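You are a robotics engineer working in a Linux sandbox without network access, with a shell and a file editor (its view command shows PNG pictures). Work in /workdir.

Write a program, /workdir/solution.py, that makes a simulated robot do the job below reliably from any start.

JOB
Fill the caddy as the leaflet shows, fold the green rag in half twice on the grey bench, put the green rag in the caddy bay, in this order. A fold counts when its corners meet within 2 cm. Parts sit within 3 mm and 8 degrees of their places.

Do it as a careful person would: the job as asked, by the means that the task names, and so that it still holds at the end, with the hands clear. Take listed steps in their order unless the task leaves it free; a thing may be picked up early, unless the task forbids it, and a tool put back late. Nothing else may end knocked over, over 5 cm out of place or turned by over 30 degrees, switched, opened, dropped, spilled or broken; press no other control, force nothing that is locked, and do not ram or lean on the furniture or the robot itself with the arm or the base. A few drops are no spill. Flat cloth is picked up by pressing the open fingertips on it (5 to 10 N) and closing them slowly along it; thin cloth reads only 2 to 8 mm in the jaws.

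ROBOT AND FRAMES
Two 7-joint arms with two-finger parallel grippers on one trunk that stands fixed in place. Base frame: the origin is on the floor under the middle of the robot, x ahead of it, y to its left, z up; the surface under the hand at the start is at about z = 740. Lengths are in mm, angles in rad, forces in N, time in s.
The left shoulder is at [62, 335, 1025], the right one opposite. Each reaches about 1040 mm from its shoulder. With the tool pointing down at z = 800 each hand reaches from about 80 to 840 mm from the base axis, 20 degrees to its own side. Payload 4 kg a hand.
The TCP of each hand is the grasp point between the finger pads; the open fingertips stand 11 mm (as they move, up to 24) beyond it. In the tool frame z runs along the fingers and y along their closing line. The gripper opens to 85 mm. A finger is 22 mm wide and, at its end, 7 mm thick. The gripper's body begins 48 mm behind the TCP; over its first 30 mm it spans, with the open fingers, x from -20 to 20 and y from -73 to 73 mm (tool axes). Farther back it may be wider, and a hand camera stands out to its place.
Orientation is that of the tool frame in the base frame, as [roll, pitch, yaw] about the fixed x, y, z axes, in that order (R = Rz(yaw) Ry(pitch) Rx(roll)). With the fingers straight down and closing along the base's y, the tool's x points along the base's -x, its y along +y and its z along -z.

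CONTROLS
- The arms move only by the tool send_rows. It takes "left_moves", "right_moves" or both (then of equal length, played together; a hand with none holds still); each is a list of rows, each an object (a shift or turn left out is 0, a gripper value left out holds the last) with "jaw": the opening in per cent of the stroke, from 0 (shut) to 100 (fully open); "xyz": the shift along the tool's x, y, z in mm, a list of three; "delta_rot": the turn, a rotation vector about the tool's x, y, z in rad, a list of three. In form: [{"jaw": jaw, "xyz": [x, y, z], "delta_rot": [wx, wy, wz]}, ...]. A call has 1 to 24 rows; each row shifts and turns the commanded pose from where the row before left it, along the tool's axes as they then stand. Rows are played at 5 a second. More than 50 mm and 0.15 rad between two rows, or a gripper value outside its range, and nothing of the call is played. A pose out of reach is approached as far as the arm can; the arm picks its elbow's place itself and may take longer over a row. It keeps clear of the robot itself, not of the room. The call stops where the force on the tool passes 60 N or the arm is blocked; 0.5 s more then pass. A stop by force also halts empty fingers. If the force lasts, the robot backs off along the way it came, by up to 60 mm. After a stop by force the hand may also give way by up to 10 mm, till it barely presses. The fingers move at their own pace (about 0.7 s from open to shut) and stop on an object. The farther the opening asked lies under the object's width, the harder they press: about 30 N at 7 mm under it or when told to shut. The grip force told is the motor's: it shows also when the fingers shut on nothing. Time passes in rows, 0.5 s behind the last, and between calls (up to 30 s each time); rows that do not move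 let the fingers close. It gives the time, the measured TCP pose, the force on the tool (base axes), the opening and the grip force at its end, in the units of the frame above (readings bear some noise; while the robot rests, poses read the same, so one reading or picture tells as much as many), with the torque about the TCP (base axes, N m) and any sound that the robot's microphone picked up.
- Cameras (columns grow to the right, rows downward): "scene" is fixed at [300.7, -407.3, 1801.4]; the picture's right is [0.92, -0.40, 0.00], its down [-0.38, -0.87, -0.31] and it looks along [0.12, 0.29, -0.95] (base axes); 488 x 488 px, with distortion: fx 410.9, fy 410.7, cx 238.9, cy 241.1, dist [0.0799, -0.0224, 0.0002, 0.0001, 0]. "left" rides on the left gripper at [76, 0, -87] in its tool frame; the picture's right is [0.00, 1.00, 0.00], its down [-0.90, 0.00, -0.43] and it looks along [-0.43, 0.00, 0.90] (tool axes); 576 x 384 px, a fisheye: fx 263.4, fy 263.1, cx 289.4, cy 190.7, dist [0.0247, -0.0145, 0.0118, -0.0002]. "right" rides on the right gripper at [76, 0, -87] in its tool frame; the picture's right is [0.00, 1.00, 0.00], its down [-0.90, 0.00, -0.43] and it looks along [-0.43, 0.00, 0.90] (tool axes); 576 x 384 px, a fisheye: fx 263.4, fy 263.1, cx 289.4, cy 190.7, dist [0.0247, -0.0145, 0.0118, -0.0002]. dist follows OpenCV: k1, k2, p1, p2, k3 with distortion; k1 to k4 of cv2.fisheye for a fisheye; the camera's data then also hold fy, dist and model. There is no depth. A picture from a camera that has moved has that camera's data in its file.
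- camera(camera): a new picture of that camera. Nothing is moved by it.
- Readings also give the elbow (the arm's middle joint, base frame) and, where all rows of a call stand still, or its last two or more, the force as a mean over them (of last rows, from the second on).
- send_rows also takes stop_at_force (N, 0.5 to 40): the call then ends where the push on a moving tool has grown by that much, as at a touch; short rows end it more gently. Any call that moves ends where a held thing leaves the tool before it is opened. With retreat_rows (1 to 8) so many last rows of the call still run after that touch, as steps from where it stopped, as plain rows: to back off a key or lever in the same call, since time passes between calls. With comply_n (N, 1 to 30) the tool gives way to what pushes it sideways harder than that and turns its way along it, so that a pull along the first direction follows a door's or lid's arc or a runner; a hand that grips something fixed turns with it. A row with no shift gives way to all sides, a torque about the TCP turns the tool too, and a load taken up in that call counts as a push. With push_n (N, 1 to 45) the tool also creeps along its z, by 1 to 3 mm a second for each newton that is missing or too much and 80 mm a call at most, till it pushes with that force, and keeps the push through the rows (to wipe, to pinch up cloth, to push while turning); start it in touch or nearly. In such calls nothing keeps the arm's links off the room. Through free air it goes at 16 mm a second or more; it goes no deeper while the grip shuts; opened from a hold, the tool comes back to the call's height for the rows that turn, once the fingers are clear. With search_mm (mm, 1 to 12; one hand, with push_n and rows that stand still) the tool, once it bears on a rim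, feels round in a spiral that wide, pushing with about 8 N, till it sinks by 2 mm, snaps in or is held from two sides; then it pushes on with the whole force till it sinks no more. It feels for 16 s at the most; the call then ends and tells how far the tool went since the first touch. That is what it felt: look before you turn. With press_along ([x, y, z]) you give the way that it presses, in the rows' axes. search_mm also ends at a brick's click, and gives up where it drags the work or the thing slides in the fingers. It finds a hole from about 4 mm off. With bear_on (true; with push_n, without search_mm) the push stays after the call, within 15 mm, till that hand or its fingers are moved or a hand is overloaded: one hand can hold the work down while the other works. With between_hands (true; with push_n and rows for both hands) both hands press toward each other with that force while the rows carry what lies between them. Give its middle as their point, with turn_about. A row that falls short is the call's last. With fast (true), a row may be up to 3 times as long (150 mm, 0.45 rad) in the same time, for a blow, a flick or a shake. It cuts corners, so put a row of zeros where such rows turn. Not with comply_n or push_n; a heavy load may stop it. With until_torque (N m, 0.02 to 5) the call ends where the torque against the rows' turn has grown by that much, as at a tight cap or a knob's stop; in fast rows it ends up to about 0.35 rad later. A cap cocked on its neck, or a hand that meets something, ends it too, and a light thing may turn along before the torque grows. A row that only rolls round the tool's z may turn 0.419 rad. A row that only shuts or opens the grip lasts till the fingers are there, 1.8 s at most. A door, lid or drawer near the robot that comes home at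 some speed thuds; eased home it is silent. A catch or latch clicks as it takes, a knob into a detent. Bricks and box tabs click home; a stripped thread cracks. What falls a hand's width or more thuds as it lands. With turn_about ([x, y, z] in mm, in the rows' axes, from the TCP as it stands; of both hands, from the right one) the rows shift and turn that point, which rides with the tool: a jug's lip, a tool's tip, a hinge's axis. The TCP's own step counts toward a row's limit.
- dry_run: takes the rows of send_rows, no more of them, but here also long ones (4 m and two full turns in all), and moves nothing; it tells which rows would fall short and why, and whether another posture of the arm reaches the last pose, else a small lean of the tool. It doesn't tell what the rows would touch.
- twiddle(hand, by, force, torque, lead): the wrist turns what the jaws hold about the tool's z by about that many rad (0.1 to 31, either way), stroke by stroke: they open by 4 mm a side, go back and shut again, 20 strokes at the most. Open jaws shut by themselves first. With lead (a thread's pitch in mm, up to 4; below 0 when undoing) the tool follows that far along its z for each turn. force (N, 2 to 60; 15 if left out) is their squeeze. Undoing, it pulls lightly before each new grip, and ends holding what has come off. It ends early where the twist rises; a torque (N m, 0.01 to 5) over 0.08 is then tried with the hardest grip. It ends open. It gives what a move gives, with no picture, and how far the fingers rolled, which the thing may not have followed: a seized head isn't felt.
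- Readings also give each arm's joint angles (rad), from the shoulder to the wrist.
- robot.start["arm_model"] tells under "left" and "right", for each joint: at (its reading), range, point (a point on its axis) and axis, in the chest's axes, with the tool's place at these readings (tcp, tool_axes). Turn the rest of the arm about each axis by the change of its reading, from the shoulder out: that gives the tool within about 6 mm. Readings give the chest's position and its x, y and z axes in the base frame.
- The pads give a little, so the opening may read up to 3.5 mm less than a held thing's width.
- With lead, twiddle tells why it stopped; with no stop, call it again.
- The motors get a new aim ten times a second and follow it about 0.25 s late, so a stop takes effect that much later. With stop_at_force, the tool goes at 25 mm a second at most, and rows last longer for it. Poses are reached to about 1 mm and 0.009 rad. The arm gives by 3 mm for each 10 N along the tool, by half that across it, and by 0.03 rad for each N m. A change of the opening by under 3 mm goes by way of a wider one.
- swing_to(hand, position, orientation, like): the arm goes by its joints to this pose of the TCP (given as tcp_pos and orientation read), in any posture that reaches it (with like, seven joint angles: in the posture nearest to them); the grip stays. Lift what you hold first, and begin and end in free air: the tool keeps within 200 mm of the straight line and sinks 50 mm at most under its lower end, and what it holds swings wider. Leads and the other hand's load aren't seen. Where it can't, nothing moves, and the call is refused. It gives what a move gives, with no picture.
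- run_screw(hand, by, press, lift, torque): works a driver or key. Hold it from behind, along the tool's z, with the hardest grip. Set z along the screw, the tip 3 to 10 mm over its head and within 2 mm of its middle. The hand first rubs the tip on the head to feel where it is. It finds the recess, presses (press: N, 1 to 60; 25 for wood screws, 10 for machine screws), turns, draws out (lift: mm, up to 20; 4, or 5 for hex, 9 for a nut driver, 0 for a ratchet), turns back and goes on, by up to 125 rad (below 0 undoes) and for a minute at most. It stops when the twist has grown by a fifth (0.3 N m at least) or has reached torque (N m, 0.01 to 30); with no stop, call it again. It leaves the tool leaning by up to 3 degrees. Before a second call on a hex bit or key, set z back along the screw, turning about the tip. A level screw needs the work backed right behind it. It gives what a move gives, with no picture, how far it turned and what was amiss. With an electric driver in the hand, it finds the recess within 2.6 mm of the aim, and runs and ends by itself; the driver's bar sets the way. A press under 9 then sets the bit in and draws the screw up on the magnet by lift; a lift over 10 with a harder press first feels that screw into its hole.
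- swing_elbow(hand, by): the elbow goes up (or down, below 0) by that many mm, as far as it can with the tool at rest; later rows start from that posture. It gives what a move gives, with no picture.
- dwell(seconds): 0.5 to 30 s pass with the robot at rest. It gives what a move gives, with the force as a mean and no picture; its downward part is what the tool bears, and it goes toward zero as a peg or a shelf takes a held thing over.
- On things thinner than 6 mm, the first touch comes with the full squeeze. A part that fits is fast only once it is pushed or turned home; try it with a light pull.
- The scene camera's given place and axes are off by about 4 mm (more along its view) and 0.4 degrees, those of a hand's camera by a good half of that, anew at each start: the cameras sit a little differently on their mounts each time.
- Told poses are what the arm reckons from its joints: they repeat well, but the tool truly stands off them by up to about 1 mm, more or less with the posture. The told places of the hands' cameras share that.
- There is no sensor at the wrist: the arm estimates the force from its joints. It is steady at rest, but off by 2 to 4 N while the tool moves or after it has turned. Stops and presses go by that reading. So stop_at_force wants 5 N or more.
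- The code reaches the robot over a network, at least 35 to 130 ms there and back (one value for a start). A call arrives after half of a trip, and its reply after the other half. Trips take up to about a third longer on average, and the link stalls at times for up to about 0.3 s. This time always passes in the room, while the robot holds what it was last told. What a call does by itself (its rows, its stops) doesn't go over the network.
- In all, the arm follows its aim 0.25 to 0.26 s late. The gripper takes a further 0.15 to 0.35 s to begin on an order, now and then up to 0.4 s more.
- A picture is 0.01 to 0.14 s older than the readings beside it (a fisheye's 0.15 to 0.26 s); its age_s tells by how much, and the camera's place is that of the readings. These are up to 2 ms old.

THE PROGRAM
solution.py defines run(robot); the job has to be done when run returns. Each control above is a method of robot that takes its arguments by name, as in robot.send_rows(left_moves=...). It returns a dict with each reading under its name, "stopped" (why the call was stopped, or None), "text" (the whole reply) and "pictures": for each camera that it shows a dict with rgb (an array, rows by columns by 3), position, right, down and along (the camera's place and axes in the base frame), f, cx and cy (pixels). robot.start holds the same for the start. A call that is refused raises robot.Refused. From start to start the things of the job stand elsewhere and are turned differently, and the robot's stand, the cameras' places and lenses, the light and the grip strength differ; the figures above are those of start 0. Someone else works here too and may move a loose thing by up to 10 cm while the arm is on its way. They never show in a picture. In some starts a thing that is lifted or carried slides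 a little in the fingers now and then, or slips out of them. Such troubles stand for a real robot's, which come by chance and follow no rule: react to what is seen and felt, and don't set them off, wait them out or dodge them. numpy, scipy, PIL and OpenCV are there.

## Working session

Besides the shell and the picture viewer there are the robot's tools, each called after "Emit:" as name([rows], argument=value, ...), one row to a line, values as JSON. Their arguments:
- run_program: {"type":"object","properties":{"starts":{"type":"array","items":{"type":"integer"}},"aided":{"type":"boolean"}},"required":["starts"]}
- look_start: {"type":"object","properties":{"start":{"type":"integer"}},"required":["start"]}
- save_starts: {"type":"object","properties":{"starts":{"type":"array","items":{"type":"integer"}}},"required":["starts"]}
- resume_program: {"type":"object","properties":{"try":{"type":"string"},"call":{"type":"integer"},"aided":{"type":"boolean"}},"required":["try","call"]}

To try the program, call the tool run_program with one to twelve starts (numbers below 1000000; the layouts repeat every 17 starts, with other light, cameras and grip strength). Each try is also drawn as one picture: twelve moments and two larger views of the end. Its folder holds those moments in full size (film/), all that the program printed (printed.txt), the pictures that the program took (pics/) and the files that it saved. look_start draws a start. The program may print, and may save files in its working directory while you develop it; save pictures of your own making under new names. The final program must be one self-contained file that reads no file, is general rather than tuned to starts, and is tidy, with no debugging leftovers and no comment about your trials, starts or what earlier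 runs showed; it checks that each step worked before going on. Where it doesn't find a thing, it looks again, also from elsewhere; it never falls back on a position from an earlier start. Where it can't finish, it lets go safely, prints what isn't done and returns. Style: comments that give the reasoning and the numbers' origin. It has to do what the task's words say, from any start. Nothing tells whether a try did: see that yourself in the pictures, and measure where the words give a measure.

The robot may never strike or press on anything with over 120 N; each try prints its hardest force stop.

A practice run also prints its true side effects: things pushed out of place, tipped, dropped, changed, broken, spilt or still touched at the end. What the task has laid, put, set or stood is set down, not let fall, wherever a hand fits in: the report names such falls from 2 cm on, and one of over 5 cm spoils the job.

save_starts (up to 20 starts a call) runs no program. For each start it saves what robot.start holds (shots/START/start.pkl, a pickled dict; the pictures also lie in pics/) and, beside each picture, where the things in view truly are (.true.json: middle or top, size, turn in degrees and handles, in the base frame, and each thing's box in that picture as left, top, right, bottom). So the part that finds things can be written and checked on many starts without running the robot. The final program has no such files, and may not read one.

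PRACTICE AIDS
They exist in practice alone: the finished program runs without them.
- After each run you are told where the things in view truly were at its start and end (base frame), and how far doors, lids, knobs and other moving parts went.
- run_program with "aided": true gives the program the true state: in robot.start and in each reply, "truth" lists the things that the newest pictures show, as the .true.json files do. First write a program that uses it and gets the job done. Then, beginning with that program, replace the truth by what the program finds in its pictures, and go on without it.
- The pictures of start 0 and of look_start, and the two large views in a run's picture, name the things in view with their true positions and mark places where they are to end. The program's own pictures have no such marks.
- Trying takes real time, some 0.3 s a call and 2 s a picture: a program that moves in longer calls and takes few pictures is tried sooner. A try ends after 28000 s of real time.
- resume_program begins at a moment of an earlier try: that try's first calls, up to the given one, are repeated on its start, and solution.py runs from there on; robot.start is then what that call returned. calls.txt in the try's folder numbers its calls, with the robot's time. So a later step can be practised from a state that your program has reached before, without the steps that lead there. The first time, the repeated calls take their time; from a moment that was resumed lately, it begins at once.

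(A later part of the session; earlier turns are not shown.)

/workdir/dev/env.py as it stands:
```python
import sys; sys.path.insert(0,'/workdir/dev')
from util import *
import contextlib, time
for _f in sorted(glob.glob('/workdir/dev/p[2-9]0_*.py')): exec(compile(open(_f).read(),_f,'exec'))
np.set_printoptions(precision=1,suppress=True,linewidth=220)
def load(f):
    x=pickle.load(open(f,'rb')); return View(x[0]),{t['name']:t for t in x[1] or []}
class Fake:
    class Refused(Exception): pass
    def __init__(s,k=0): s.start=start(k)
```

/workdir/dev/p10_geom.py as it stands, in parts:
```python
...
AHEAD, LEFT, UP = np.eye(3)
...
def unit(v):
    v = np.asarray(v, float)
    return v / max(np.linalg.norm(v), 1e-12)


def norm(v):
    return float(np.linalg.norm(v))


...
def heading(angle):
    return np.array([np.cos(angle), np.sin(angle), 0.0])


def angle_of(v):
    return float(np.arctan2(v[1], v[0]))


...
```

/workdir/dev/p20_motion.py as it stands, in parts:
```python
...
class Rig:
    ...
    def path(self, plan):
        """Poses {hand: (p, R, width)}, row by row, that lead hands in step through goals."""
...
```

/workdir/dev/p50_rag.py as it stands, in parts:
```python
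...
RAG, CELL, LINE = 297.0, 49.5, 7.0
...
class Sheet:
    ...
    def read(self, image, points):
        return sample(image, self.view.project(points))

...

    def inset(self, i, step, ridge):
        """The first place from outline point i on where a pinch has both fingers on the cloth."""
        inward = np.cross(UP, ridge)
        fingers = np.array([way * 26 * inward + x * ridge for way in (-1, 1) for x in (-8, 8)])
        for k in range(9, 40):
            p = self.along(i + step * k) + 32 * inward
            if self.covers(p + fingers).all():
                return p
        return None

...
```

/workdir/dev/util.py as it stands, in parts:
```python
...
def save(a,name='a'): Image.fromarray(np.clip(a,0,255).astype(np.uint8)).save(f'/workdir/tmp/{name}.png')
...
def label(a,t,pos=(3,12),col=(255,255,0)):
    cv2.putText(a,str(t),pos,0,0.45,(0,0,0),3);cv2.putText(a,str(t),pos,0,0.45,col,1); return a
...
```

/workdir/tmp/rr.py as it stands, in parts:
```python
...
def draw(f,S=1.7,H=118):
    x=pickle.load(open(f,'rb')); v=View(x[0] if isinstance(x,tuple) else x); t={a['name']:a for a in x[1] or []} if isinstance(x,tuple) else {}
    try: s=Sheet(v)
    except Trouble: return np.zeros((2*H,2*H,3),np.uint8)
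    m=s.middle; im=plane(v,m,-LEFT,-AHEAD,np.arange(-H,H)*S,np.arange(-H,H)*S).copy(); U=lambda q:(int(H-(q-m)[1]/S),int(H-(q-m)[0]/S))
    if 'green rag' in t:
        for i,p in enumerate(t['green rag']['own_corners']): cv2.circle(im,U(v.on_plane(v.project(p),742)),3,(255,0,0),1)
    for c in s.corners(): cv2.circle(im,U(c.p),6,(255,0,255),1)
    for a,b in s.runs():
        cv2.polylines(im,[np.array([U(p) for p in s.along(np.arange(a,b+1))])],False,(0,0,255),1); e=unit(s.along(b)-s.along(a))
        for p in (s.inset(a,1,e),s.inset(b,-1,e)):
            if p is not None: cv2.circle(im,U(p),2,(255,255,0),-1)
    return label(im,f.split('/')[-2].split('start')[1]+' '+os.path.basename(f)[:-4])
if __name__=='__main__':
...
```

View /workdir/tmp/a.png

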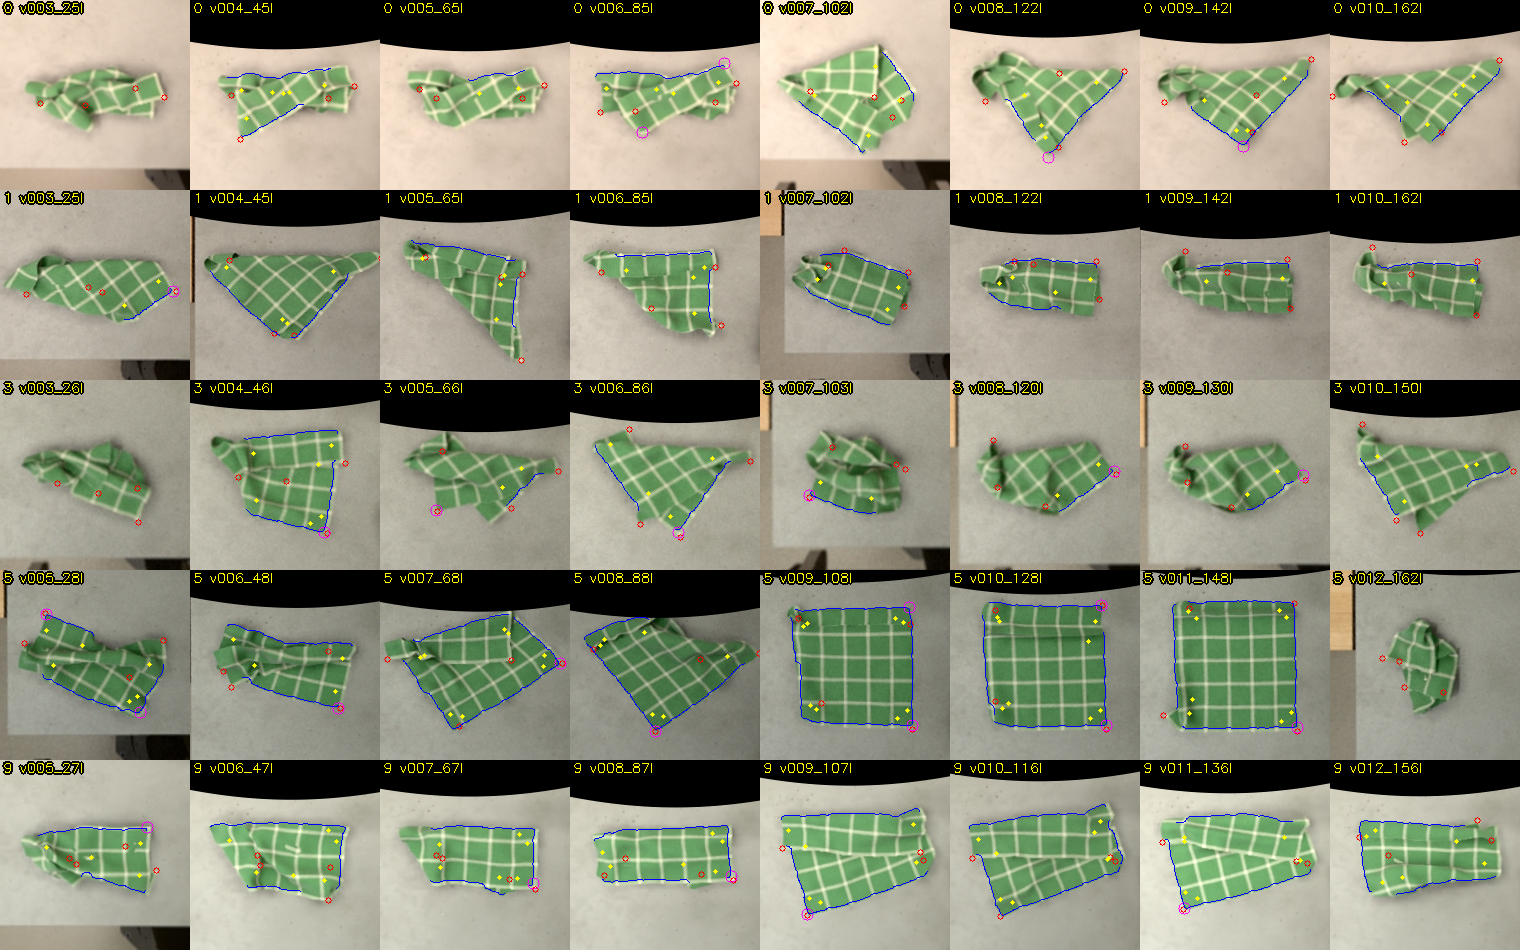

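```bash
cd /workdir; python3 - <<'EOF'
s=open('dev/p50_rag.py').read()
new='''    def paleness(self, points):
        return np.clip(1 - self.read(self.green, points) / self.level, 0, 1)

    def crossings(self):
        """Where two pale lines cross on smooth cloth, as (place, heading of one line)."""
        def shifted(image, by):
            return cv2.warpAffine(image, np.array([[1, 0, -by[1] / 2], [0, 1, -by[0] / 2]]), image.shape)

        steps = np.arange(-260, 260, 2.0)
        grid = self.middle + np.dstack([*np.meshgrid(steps, steps, indexing="ij"), np.zeros((260, 260))])
        pale = self.paleness(grid)
        angles, scores = np.arange(12) * np.pi / 24, []
        for angle in angles:
            ways = [heading(angle + k * np.pi / 2) for k in range(4)]
            arms = [np.mean([shifted(pale, r * u) for r in (7, 11, 15, 19)], axis=0) for u in ways]
            fields = [shifted(pale, 15 * (u + np.cross(UP, u))) for u in ways]
            scores.append(np.min(arms, axis=0) - np.max(fields, axis=0))
        best = np.max(scores, axis=0)
        peaks = (best == ndimage.maximum_filter(best, 15)) & (best > 0.17)
        return list(zip(grid[peaks], angles[np.argmax(scores, axis=0)[peaks]]))

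    def line_length(self, p, u):
        """How far a pale line runs on from p, about along u, between green fields."""
        steps, lengths = np.arange(7, 44.0, 2)[:, None], []
        for slant in np.linspace(-0.2, 0.2, 9):
            way = unit(u + slant * np.cross(UP, u))
            line, a, b = (self.paleness(p + steps * way + k * np.cross(UP, way)) for k in (0, 11, -11))
            lengths.append(5 + 2 * np.argmin(np.append(line - np.maximum(a, b) > 0.1, False)))
        return max(lengths)

    def threads(self):
        """Pairs of places on one pale line of one layer, with room for a pinch at each."""
        def onward(i, u):
            for j, (q, angle) in enumerate(crossings):
                step = q - crossings[i][0]
                if (abs(norm(step) - CELL) < 8 and unit(step) @ u > 0.95
                        and np.cos(4 * (angle_of(step) - angle)) > 0.5
                        and min(self.line_length(crossings[i][0], unit(step)),
                                self.line_length(q, -unit(step))) > 28):
                    return j, unit(step)
            return None, None

        def place(p, out):
            if min(self.line_length(p, way * np.cross(UP, out)) for way in (1, -1)) < 33:
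                return None
            return p + np.clip(self.line_length(p, out) - 19, 0, 20) * out

        crossings, found = self.crossings(), []
        for (i, (p, angle)), k in itertools.product(enumerate(crossings), range(4)):
            u = heading(angle + k * np.pi / 2)
            first = place(p, -u)
            j, u = onward(i, u) if first is not None else (None, None)
            while j is not None:
                last = place(crossings[j][0], u)
                if last is not None and i < j:
                    found.append((first, last))
                j, u = onward(j, u)
        return found

'''
s=s.replace('    def inset(self',new+'    def inset(self')
open('dev/p50_rag.py','w').write(s)
s=open('tmp/rr.py').read()
s=s.replace("    return label(im","""    for p,a in s.crossings(): cv2.circle(im,U(p),2,(0,0,0),-1)
    for a,b in sorted(s.threads(),key=lambda t:-norm(t[0]-t[1]))[:3]:
        if norm(a-b)>85: cv2.line(im,U(a),U(b),(255,120,0),2)
    return label(im""").replace("            if p is not None: cv2.circle(im,U(p),2,(255,255,0),-1)","            pass")
open('tmp/rr.py','w').write(s)
EOF
time python3 - <<'EOF'
import sys; sys.path.insert(0,'/workdir/tmp')
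from rr import *
ims=[]
for s,k0 in ((0,3),(1,3),(3,3),(7,2),(9,4)):
    for k in range(k0,k0+8):
        f=glob.glob(f'/workdir/runs/027_start{s}/v{k:03d}_*.pkl'); ims.append(draw(f[0],2.1,95) if f else np.zeros((190,190,3),np.uint8))
save(grid(ims,8))
EOF
```

```text
real	0m34.020s
user	0m31.349s
sys	0m2.806s
```

View /workdir/tmp/a.png

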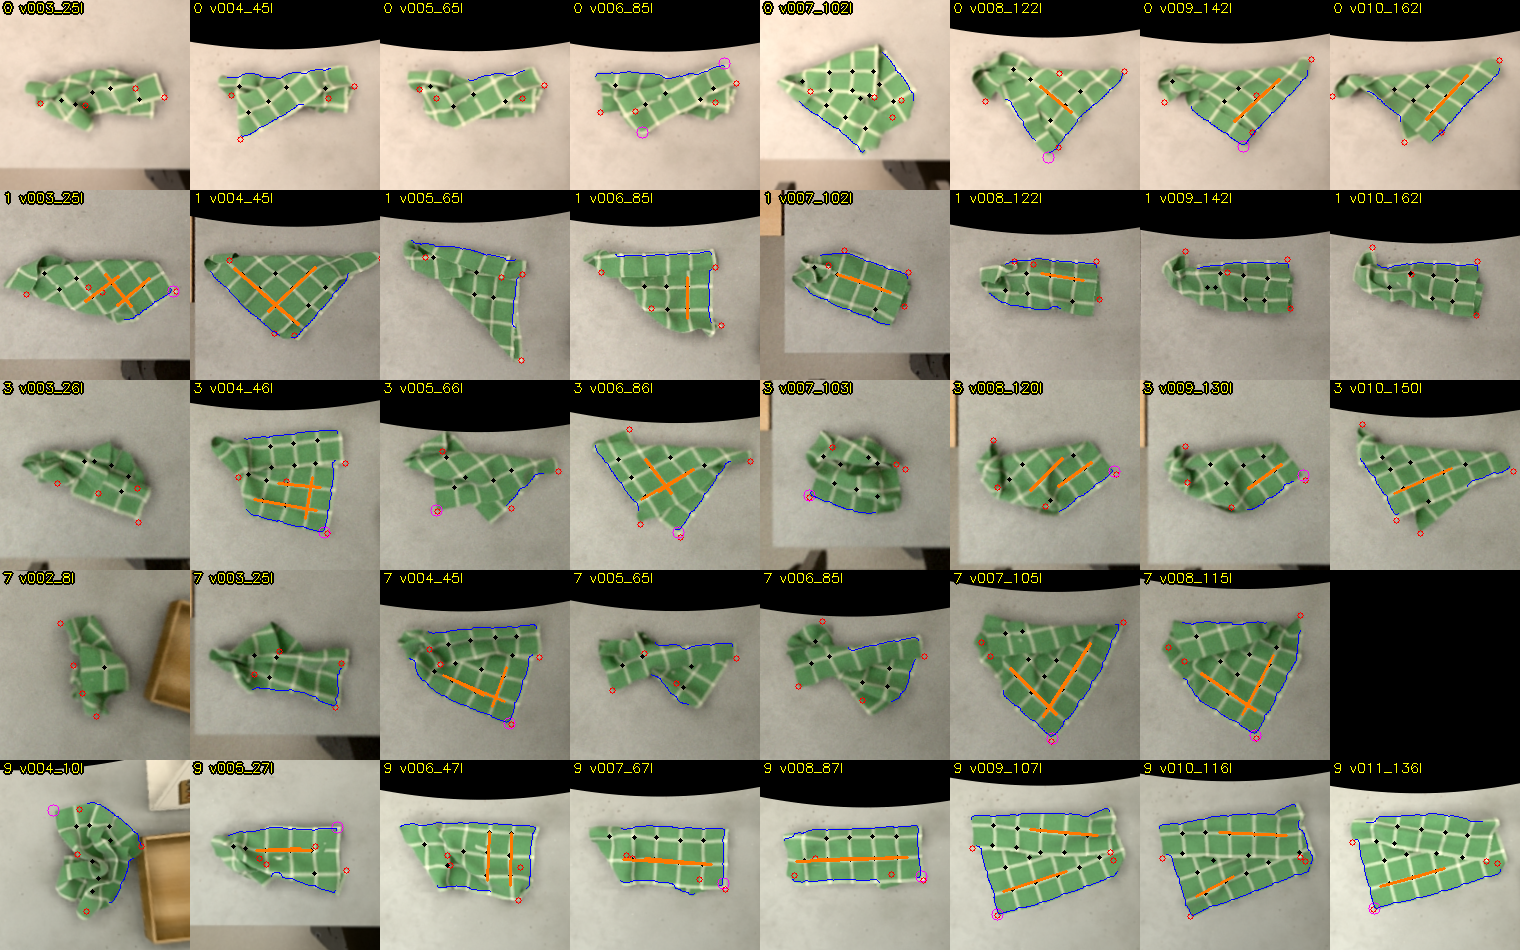

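```bash
cd /workdir; ls -la . dev tmp | head -100; wc -l dev/*.py
```

```text
.:
total 84
drwxr-xr-x  8 agent agent  4096 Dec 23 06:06 .
drwxr-xr-x 22 root  root   4096 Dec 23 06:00 ..
drwxr-xr-x  3 agent agent  4096 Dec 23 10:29 dev
drwxr-xr-x  2 agent agent  4096 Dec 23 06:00 pics
drwxr-xr-x 73 agent agent  4096 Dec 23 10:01 runs
drwxr-xr-x 19 agent agent  4096 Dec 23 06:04 shots
-rw-r--r--  1 agent agent 52257 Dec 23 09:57 solution.py
drwxr-xr-x  3 agent agent  4096 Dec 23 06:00 start0
drwxr-xr-x  3 agent agent  4096 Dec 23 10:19 tmp

dev:
total 144
drwxr-xr-x 3 agent agent  4096 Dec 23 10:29 .
drwxr-xr-x 8 agent agent  4096 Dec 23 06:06 ..
-rw-r--r-- 1 agent agent  1543 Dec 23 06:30 arm.py
-rw-r--r-- 1 agent agent  2349 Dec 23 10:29 dbg.py
-rw-r--r-- 1 agent agent  2037 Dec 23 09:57 dbg_rag.py
-rw-r--r-- 1 agent agent   436 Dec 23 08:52 env.py
-rw-r--r-- 1 agent agent  2632 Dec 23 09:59 fake.py
-rw-r--r-- 1 agent agent  1719 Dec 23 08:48 layouts.py
-rw-r--r-- 1 agent agent   735 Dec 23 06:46 lg.py
-rwxr-xr-x 1 agent agent   127 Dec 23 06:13 mk.sh
-rw-r--r-- 1 agent agent   829 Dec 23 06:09 mont.py
drwxr-xr-x 2 agent agent  4096 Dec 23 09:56 old
-rw-r--r-- 1 agent agent  5629 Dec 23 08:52 p10_geom.py
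-rw-r--r-- 1 agent agent 13509 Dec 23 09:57 p20_motion.py
-rw-r--r-- 1 agent agent 29719 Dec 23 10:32 p50_rag.py
-rw-r--r-- 1 agent agent  8716 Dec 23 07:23 r2.py
-rw-r--r-- 1 agent agent   987 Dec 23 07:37 sum.py
-rw-r--r-- 1 agent agent  1773 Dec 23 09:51 t_guard.py
-rw-r--r-- 1 agent agent  2029 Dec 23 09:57 t_rag.py
-rw-r--r-- 1 agent agent  1172 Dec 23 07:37 tops.py
-rw-r--r-- 1 agent agent  1277 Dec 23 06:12 util.py
-rw-r--r-- 1 agent agent     6 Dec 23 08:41 var.py
-rwxr-xr-x 1 agent agent   108 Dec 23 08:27 var.sh

tmp:
total 11032
drwxr-xr-x 3 agent agent    4096 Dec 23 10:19 .
drwxr-xr-x 8 agent agent    4096 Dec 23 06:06 ..
-rw-r--r-- 1 agent agent 1556689 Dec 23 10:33 a.png
-rw-r--r-- 1 agent agent  486288 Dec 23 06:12 b.png
-rw-r--r-- 1 agent agent     350 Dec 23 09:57 chk.py
drwxr-xr-x 2 agent agent    4096 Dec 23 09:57 fk
-rw-r--r-- 1 agent agent 1782525 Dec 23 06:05 h0.png
-rw-r--r-- 1 agent agent 1726536 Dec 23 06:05 h1.png
-rw-r--r-- 1 agent agent   48009 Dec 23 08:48 lay.pkl
-rw-r--r-- 1 agent agent     710 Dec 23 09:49 lg2.py
-rw-r--r-- 1 agent agent   35816 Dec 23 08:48 m.png
-rw-r--r-- 1 agent agent    1484 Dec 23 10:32 rr.py
-rw-r--r-- 1 agent agent     796 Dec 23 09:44 rv.py
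-rw-r--r-- 1 agent agent 1997161 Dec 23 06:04 sc0.png
-rw-r--r-- 1 agent agent 1980565 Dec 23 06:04 sc1.png
-rw-r--r-- 1 agent agent 1621855 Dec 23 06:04 sc2.png
-rw-r--r-- 1 agent agent    1058 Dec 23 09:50 shear.py
-rw-r--r-- 1 agent agent    1077 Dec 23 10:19 so.py
-rw-r--r-- 1 agent agent     405 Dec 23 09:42 vv.py
-rw-r--r-- 1 agent agent     497 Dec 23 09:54 z.py
    1 dev/arm.py
   43 dev/dbg.py
   30 dev/dbg_rag.py
   10 dev/env.py
   35 dev/fake.py
   28 dev/layouts.py
   13 dev/lg.py
   16 dev/mont.py
  157 dev/p10_geom.py
  306 dev/p20_motion.py
  599 dev/p50_rag.py
  178 dev/r2.py
   14 dev/sum.py
   33 dev/t_guard.py
   37 dev/t_rag.py
   22 dev/tops.py
   26 dev/util.py
    1 dev/var.py
 1549 total
```

```bash
cd /workdir; cat dev/p10_geom.py dev/p20_motion.py
```

```text
import contextlib
import itertools

import cv2
import numpy as np
from scipy import ndimage
from scipy.optimize import least_squares
from scipy.spatial.transform import Rotation

AHEAD, LEFT, UP = np.eye(3)
BENCH = 740.0  # height of the bench top, as the task tells it


# ---------------------------------------------------------------- geometry

def unit(v):
    v = np.asarray(v, float)
    return v / max(np.linalg.norm(v), 1e-12)


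def norm(v):
    return float(np.linalg.norm(v))


def wrap(angle):
    return (angle + np.pi) % (2 * np.pi) - np.pi


def heading(angle):
    return np.array([np.cos(angle), np.sin(angle), 0.0])


def angle_of(v):
    return float(np.arctan2(v[1], v[0]))


def at_height(p, z):
    return np.array([p[0], p[1], z], float)


def turn(rotvec):
    return cv2.Rodrigues(np.asarray(rotvec, float))[0]


def rotvec_of(R):
    return Rotation.from_matrix(R).as_rotvec()


def tool_down(side, lean=0.0, roll=0.0):
    """Tool axes with the fingers down and the camera towards heading `side`.

    `lean` tips the wrist towards the camera's side, `roll` towards tool y.
    """
    x = heading(side)
    R = np.column_stack([x, np.cross(-UP, x), -UP])
    return R @ turn([0, -lean, 0]) @ turn([roll, 0, 0])


class View:
    """One picture with its lens model."""

    def __init__(self, pic):
        self.rgb = np.ascontiguousarray(pic["rgb"])
        self.h, self.w = self.rgb.shape[:2]
        self.pos = np.array(pic["position"], float)
        u, _, vt = np.linalg.svd(np.column_stack([pic["right"], pic["down"], pic["along"]]))
        self.R = u @ vt
        self.f = np.array([pic["f"], pic.get("fy", pic["f"])], float)
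        self.c = np.array([pic["cx"], pic["cy"]], float)
        self.fisheye = pic.get("model") == "fisheye"
        self.k = np.array(pic.get("dist", np.zeros(5)), float)

    def _bend(self, t):
        k, s = self.k, t * t
        if self.fisheye:
            return t * (1 + s * (k[0] + s * (k[1] + s * (k[2] + s * k[3]))))
        return t * (1 + s * (k[0] + s * (k[1] + s * k[4])))

    def project(self, points):
        q = (np.asarray(points, float) - self.pos) @ self.R
        r = np.maximum(np.hypot(q[..., 0], q[..., 1]), 1e-9)
        t = np.minimum(np.arctan2(r, q[..., 2]), 1.6 if self.fisheye else 1.1)
        t = self._bend(t if self.fisheye else np.tan(t))
        return q[..., :2] * (t / r)[..., None] * self.f + self.c

    def rays(self, pixels):
        m = (np.asarray(pixels, float) - self.c) / self.f
        r = np.maximum(np.hypot(m[..., 0], m[..., 1]), 1e-9)
        t = r.copy()
        for _ in range(6):
            t = t * r / self._bend(t)
        t = t if self.fisheye else np.arctan(t)
        d = np.concatenate([m * (np.sin(t) / r)[..., None], np.cos(t)[..., None]], -1)
        return d @ self.R.T

    def on_plane(self, pixels, z):
        d = self.rays(pixels)
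        return self.pos + d * ((z - self.pos[2]) / np.minimum(d[..., 2], -1e-3))[..., None]


def sample(image, pixels):
    """Bilinear values of an image at an array of (column, row) places."""
    pixels = np.asarray(pixels, np.float32)
    flat = pixels.reshape(-1, 2)
    width = 1024  # cv2.remap takes no map side of 32767 or more
    padded = np.zeros((-(-len(flat) // width) * width, 2), np.float32)
    padded[:len(flat)] = flat
    out = cv2.remap(image, padded.reshape(-1, width, 2), None, cv2.INTER_LINEAR)
    out = out.reshape((-1,) + image.shape[2:])[:len(flat)]
    return out.reshape(pixels.shape[:-1] + image.shape[2:])


class Arm:
    """Kinematics of one arm from the model that the robot tells."""

    def __init__(self, model, chest, chest_axes):
        C = np.array(chest_axes, float).T
        self.q0 = np.array(model["at"], float)
        self.range = np.array(model["range"], float)
        self.points = np.array(model["point"], float) @ C.T + chest
        self.axes = np.array([unit(a) for a in model["axis"]]) @ C.T
        self.tcp = C @ np.array(model["tcp"], float) + chest
        u, _, vt = np.linalg.svd(C @ np.array(model["tool_axes"], float).T)
        self.tool = u @ vt

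    def forward(self, q):
        """TCP, tool axes, and each joint's point and axis."""
        R, t = np.eye(3), np.zeros(3)
        points, axes = np.empty((7, 3)), np.empty((7, 3))
        for i in range(7):
            points[i], axes[i] = R @ self.points[i] + t, R @ self.axes[i]
            step = turn(axes[i] * (q[i] - self.q0[i]))
            R, t = step @ R, step @ (t - points[i]) + points[i]
        return R @ self.tcp + t, R @ self.tool, points, axes

    def solve(self, p, R, q, upright=0.0, steps=40):
        """Joint angles near q for a pose, or None.

        With `upright` the spare freedom is used to raise the elbow.
        """
        q = np.array(q, float)
        low, high = self.range[:, 0] + 0.04, self.range[:, 1] - 0.04
        for i in range(steps):
            at, axes_at, points, axes = self.forward(q)
            error = np.concatenate([(p - at) / 300, cv2.Rodrigues(R @ axes_at.T)[0].ravel()])
            free = upright if i < steps - 8 else 0.0
            if norm(error) < 1e-3 and not free:
                return q
            J = np.vstack([np.cross(axes, at - points).T / 300, axes.T])
            inverse = J.T @ np.linalg.inv(J @ J.T + 1e-3 * np.eye(6))
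            dq = inverse @ error
            if free:
                rise = np.zeros(7)
                rise[:3] = np.cross(axes[:3], points[3] - points[:3])[:, 2] / 300
                dq += free * (np.eye(7) - inverse @ J) @ rise
            q = np.clip(q + dq * min(1.0, 0.4 / max(np.abs(dq).max(), 1e-9)), low, high)
        return None


# --------------------------------------------------------------- obstacles

class Box:
    def __init__(self, foot, size, yaw=0.0):
        self.half = np.array(size, float) / 2
        self.middle = np.array(foot, float) + UP * self.half[2]
        self.axes = turn(UP * yaw)

    def distance(self, points):
        d = np.abs((points - self.middle) @ self.axes) - self.half
        return np.linalg.norm(np.maximum(d, 0), axis=-1) + np.minimum(d.max(-1), 0)


class Rod:
    def __init__(self, foot, axis, length, radius):
        self.axis, self.half, self.radius = axis, length / 2, radius
        self.middle = foot + axis * self.half

    def distance(self, points):
        along = (points - self.middle) @ self.axis
        out = np.linalg.norm(points - self.middle - along[..., None] * self.axis, axis=-1)
        a, b = np.abs(along) - self.half, out - self.radius
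        return np.hypot(np.maximum(a, 0), np.maximum(b, 0)) + np.minimum(np.maximum(a, b), 0)


class Room:
    """What is known to stand about, as named lists of solids."""

    def __init__(self):
        self.solids = {}

    def gap(self, balls, touching=()):
        """Least distance of balls (x, y, z, radius) from the solids, and whose it is."""
        gaps = [(float((solid.distance(balls[..., :3]) - balls[..., 3]).min()), name)
                for name, solids in self.solids.items() if name not in touching
                for solid in solids]
        return min(gaps, default=(np.inf, None))


# ------------------------------------------------------------------ motion

class Trouble(Exception):
    """A step went wrong in a way that calls for a new look and a new try."""


class Blocked(Trouble):
    """A move cannot be made; nothing has moved."""


def toward(way, angle):
    """The level rotation vector that tips fingers which point down towards a way."""
    return np.cross(way, UP) * angle


def split_pose(R):
    """Tool axes as (level rotation vector that tips the tool, camera side)."""
    axis = np.cross(-UP, R[:, 2])
    tip = unit(axis) * np.arctan2(norm(axis), -R[2, 2])
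    return tip, angle_of(turn(-tip) @ R[:, 0])


def join_pose(tip, side):
    return turn(tip) @ tool_down(side)


def finger_length(width):
    """How far the fingertips stand beyond the TCP: 11 mm open, 24 mm shut, on an arc."""
    return float(np.interp(width, [0, 20, 42, 65, 85], [24.5, 24, 22.5, 18, 11]))


def gripper_balls(width):
    """The hand as balls (x, y, z, radius) in the tool frame, fingers first."""
    end, y = finger_length(width), width / 2
    half = [(x, y + 3.5, end - d, 3.5) for x in (-7.5, 0, 7.5) for d in (3.5, 11, 19, 27, 35)]
    for x in (-7, 7):  # the links bulge outwards behind the 38 mm long pads
        half += [(x, y + 8, end - 46, 9), (x, y + 17, end - 61, 13), (x, y / 2 + 35, end - 78, 14),
                 (x, 54, -78, 17)]
    half += [(0, 24, -68, 20), (56, 25, -153, 29)]
    body = [(0, 0, -68, 20), (0, 0, -108, 41), (0, 0, -145, 41), (0, 0, -185, 39),
            (0, 0, -225, 39), (0, 0, -265, 41), (0, 0, -310, 48),
            (83, 0, -100, 21), (55, 0, -115, 20), (56, 0, -153, 29), (-45, 0, -104, 21)]
    half = np.array(half, float)
    return np.vstack([half, half * [1, -1, 1, 1], body])


class Goal:
    """A pose that a hand passes, with the speed (mm/s) and opening (mm) of the way there."""

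    def __init__(self, p, R=None, jaw=None, speed=220.0):
        self.p, self.R, self.jaw, self.speed = np.array(p, float), R, jaw, speed


class Hand:
    STROKE = 85.0
    UPPER, FORE, WRIST = 420.8, 314.4, 309.5  # link lengths of the told arm model
    SHUT = finger_length(0)

    def __init__(self, rig, name):
        self.rig, self.name = rig, name
        start = rig.robot.start
        self.arm = Arm(start["arm_model"][name], np.array(start["chest position"]),
                       start["chest axes"])
        self.shoulder = self.arm.points[1]

    def read(self, key):
        return np.array(self.rig.readings[f"{self.name}_{key}"], float)

    p = property(lambda self: self.read("tcp_pos"))
    R = property(lambda self: Rotation.from_euler("xyz", self.read("orientation")).as_matrix())
    q = property(lambda self: self.read("joint angles"))
    force = property(lambda self: self.read("force"))
    width = property(lambda self: float(self.read("gripper_width")))
    tip = property(lambda self: self.p + self.SHUT * self.R[:, 2])
    side = property(lambda self: split_pose(self.R)[1])

    def bearing(self, p):
        return angle_of(np.asarray(p) - self.shoulder)

    def elbow(self, wrist):
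        """The elbow's highest place for a place of the wrist."""
        line = wrist - self.shoulder
        d = np.clip(norm(line), 150, self.UPPER + self.FORE - 1)
        along = (d * d + self.UPPER ** 2 - self.FORE ** 2) / (2 * d)
        u = unit(line)
        return self.shoulder + along * u + np.sqrt(self.UPPER ** 2 - along ** 2) * unit(UP - u[2] * u)

    def ease(self, p, R):
        """Least margin (rad) that the elbow-up posture keeps at a pose.

        Outside it the wrist flips over or a joint meets its stop (the told
        ranges, less a little), and the arm then swings its elbow into the room.
        """
        wrist = p - self.WRIST * R[:, 2]
        line = wrist - self.shoulder
        if not 200 < norm(line) < self.UPPER + self.FORE - 1:
            return -1.0
        elbow = self.elbow(wrist)
        along = unit(wrist - elbow)
        across = heading(angle_of(line) + np.pi / 2)
        fold = np.arccos(along @ unit(elbow - self.shoulder))
        bend = np.arccos(np.clip(R[:, 2] @ along, -1, 1))
        swivel = np.arctan2(R[:, 2] @ across, R[:, 2] @ np.cross(across, along))
        roll = np.arctan2(along @ R[:, 1], along @ R[:, 0])
        return float(min(fold - 0.4, 2.4 - fold, bend - 0.25, 1.97 - bend, 1.5 - abs(swivel),
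                         2.75 - abs(roll), (norm(line[:2]) - 130) / 200))

    def posture(self, p, R):
        """The elbow-up joint angles for a pose, or None if it is out of reach."""
        seed = [self.arm.axes[0, 2] * self.bearing(p - self.WRIST * R[:, 2]),
                0.6, 0.0, 1.3, 0.0, 1.2, 0.0]
        _, axes, _, joint_axes = self.arm.forward(seed)
        seed[6] = np.sign(joint_axes[6, 2]) * wrap(split_pose(R)[1] - split_pose(axes)[1])
        return self.arm.solve(p, R, seed, upright=0.5)

    def balls(self, p=None, R=None, width=None):
        """Hand and arm as balls in the base frame; as they stand, if no pose is given."""
        now = p is None
        p, R = (self.p, self.R) if now else (p, R)
        hand = gripper_balls(self.width if width is None else width)
        hand[:, :3] = p + hand[:, :3] @ R.T
        wrist = p - self.WRIST * R[:, 2]
        elbow = self.read("elbow") if now else self.elbow(wrist)
        return np.vstack([hand, np.linspace([*wrist, 46], [*elbow, 50], 8),
                          np.linspace([*elbow, 52], [*self.shoulder, 52], 9)])

    def least_lean(self, place, side, along=None, tilt=np.zeros(3)):
        """The most upright pose with this camera side that the arm takes easily.

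        `place` gives the TCP for given tool axes. The tool is tipped by `tilt`
        and leans in the upright plane of heading `along` (else of the shoulder).
        """
        along = self.bearing(place(tool_down(side))) if along is None else along
        for lean in sorted(np.arange(-0.9, 0.91, 0.03), key=abs):
            R = join_pose(tilt + toward(heading(along), lean), side)
            if self.ease(place(R), R) > 0.08:
                return place(R), R
        raise Blocked(f"the {self.name} hand cannot reach {np.round(place(tool_down(side)))}")

    def tip_at(self, point, side=None, speed=200.0, jaw=None, **leaning):
        """The goal that brings the shut fingertips to a point."""
        pose = self.least_lean(lambda R: point - self.SHUT * R[:, 2],
                               self.side if side is None else side, **leaning)
        return Goal(*pose, jaw=jaw, speed=speed)

    def aim(self, target, distance, side):
        """The goal from which the camera sees a target clear of the fingers."""
        camera, sight = np.array([76, 0, -87.0]), np.array([-np.sin(0.1), 0, np.cos(0.1)])
        return Goal(*self.least_lean(lambda R: target - R @ (camera + distance * sight), side))

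    def legs(self, goals):
        """Start and end of each leg as (place, tip, side).

        Turns go round the way that keeps the last joint off its stops, which
        lie where the camera faces the shoulder.
        """
        q = self.q
        _, R, _, axes = self.arm.forward(np.append(q[:6], 0.0))
        mid = self.bearing(self.p) + wrap(split_pose(R)[1] - self.bearing(self.p))
        wound = mid - q[6] * float(axes[6] @ R[:, 2])
        last = (self.p, split_pose(self.R)[0], wound + wrap(self.side - wound))
        out = []
        for goal in goals:
            tip, side = last[1:]
            if goal.R is not None:
                tip, side = split_pose(goal.R)
                mid = self.bearing(goal.p - self.WRIST * goal.R[:, 2])
                near = last[2] + wrap(side - last[2])
                side = near if abs(near - last[2]) < 0.3 else mid + wrap(side - mid)
            out.append((last, (goal.p, tip, side)))
            last = out[-1][1]
        return out

    def go(self, *goals, **options):
        return self.rig.go({self: goals}, **options)

    def grip(self, width):
        return self.rig.send({self: [{"jaw": 100 * width / self.STROKE}]})

    def look(self):
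        return self.rig.look(self.name)


class Rig:
    """The robot: both hands, the latest readings and what it knows of the room."""

    def __init__(self, robot):
        self.robot = robot
        self.readings = dict(robot.start)
        self.left, self.right = Hand(self, "left"), Hand(self, "right")
        self.hands = (self.left, self.right)
        self.room = Room()

    def call(self, control, **arguments):
        try:
            reply = getattr(self.robot, control)(**arguments)
        except self.robot.Refused as refusal:
            raise Trouble(f"{control} was refused: {refusal}") from None
        self.readings.update(reply)
        return reply

    def look(self, camera):
        return View(self.call("camera", camera=camera)["pictures"][camera])

    def wait(self, seconds):
        self.call("dwell", seconds=seconds)

    def send(self, rows, **options):
        """Play rows, 24 to a call; gives the reason of a stop, or None."""
        for i in range(0, max(map(len, rows.values())), 24):
            moves = {hand.name + "_moves": r[i:i + 24] for hand, r in rows.items()}
            stopped = self.call("send_rows", **moves, **options)["stopped"]
            if stopped:
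                return stopped
        return None

    def gap(self, poses, touching=()):
        """Least clearance, and from what, with hands at poses {hand: (p, R, width)}."""
        a, b = (hand.balls(*poses.get(hand, ())) for hand in self.hands)
        between = np.linalg.norm(a[:, None, :3] - b[:, :3], axis=2) - a[:, None, 3] - b[:, 3]
        moving = np.vstack([balls for hand, balls in zip(self.hands, (a, b)) if hand in poses])
        return min((float(between.min()) - 10, "other arm"), self.room.gap(moving, touching))

    def path(self, plan):
        """Poses {hand: (p, R, width)}, row by row, that lead hands in step through goals."""
        legs = {hand: hand.legs(goals) for hand, goals in plan.items()}
        width = {hand: hand.width for hand in plan}
        for i in range(len(next(iter(plan.values())))):
            count = 1
            for hand, goals in plan.items():
                a, b = legs[hand][i]
                turning = np.hypot(norm(b[1] - a[1]), b[2] - a[2])
                step = min(goals[i].speed / 5, 48.0)  # 5 rows a second, 50 mm and 0.15 rad a row
                count = max(count, int(np.ceil(max(norm(b[0] - a[0]) / step, turning / 0.125))))
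                width[hand] = width[hand] if goals[i].jaw is None else goals[i].jaw
            for t in np.arange(1, count + 1) / count:
                poses = {}
                for hand in plan:
                    p, tip, side = (a + t * (b - a) for a, b in zip(*legs[hand][i]))
                    poses[hand] = (p, join_pose(tip, side), width[hand])
                yield poses

    def go(self, plan, touching=(), **options):
        """Lead one or both hands through their goals, unless they would hit something."""
        path = list(self.path(plan))
        before = {hand: (hand.p, hand.R, hand.width) for hand in plan}
        least = min(self.gap(before, touching)[0] - 1, 0)
        rows = {hand: [] for hand in plan}
        for poses in path:
            gap, name = self.gap(poses, touching)
            if gap < least:
                raise Blocked(f"the way is blocked by the {name}")
            for hand, (p, R, width) in poses.items():
                p0, R0, width0 = before[hand]
                row = {"xyz": (R0.T @ (p - p0)).tolist(), "delta_rot": rotvec_of(R0.T @ R).tolist()}
                if width != width0:
                    row["jaw"] = 100 * width / Hand.STROKE
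                rows[hand].append(row)
            before = poses
        stopped = self.send(rows, **options)
        if stopped and "stop_at_force" not in options:
            raise Trouble(stopped)
        if not stopped and any(norm(hand.p - before[hand][0]) > 25 for hand in plan):
            raise Trouble("a move fell short")
        return stopped
```

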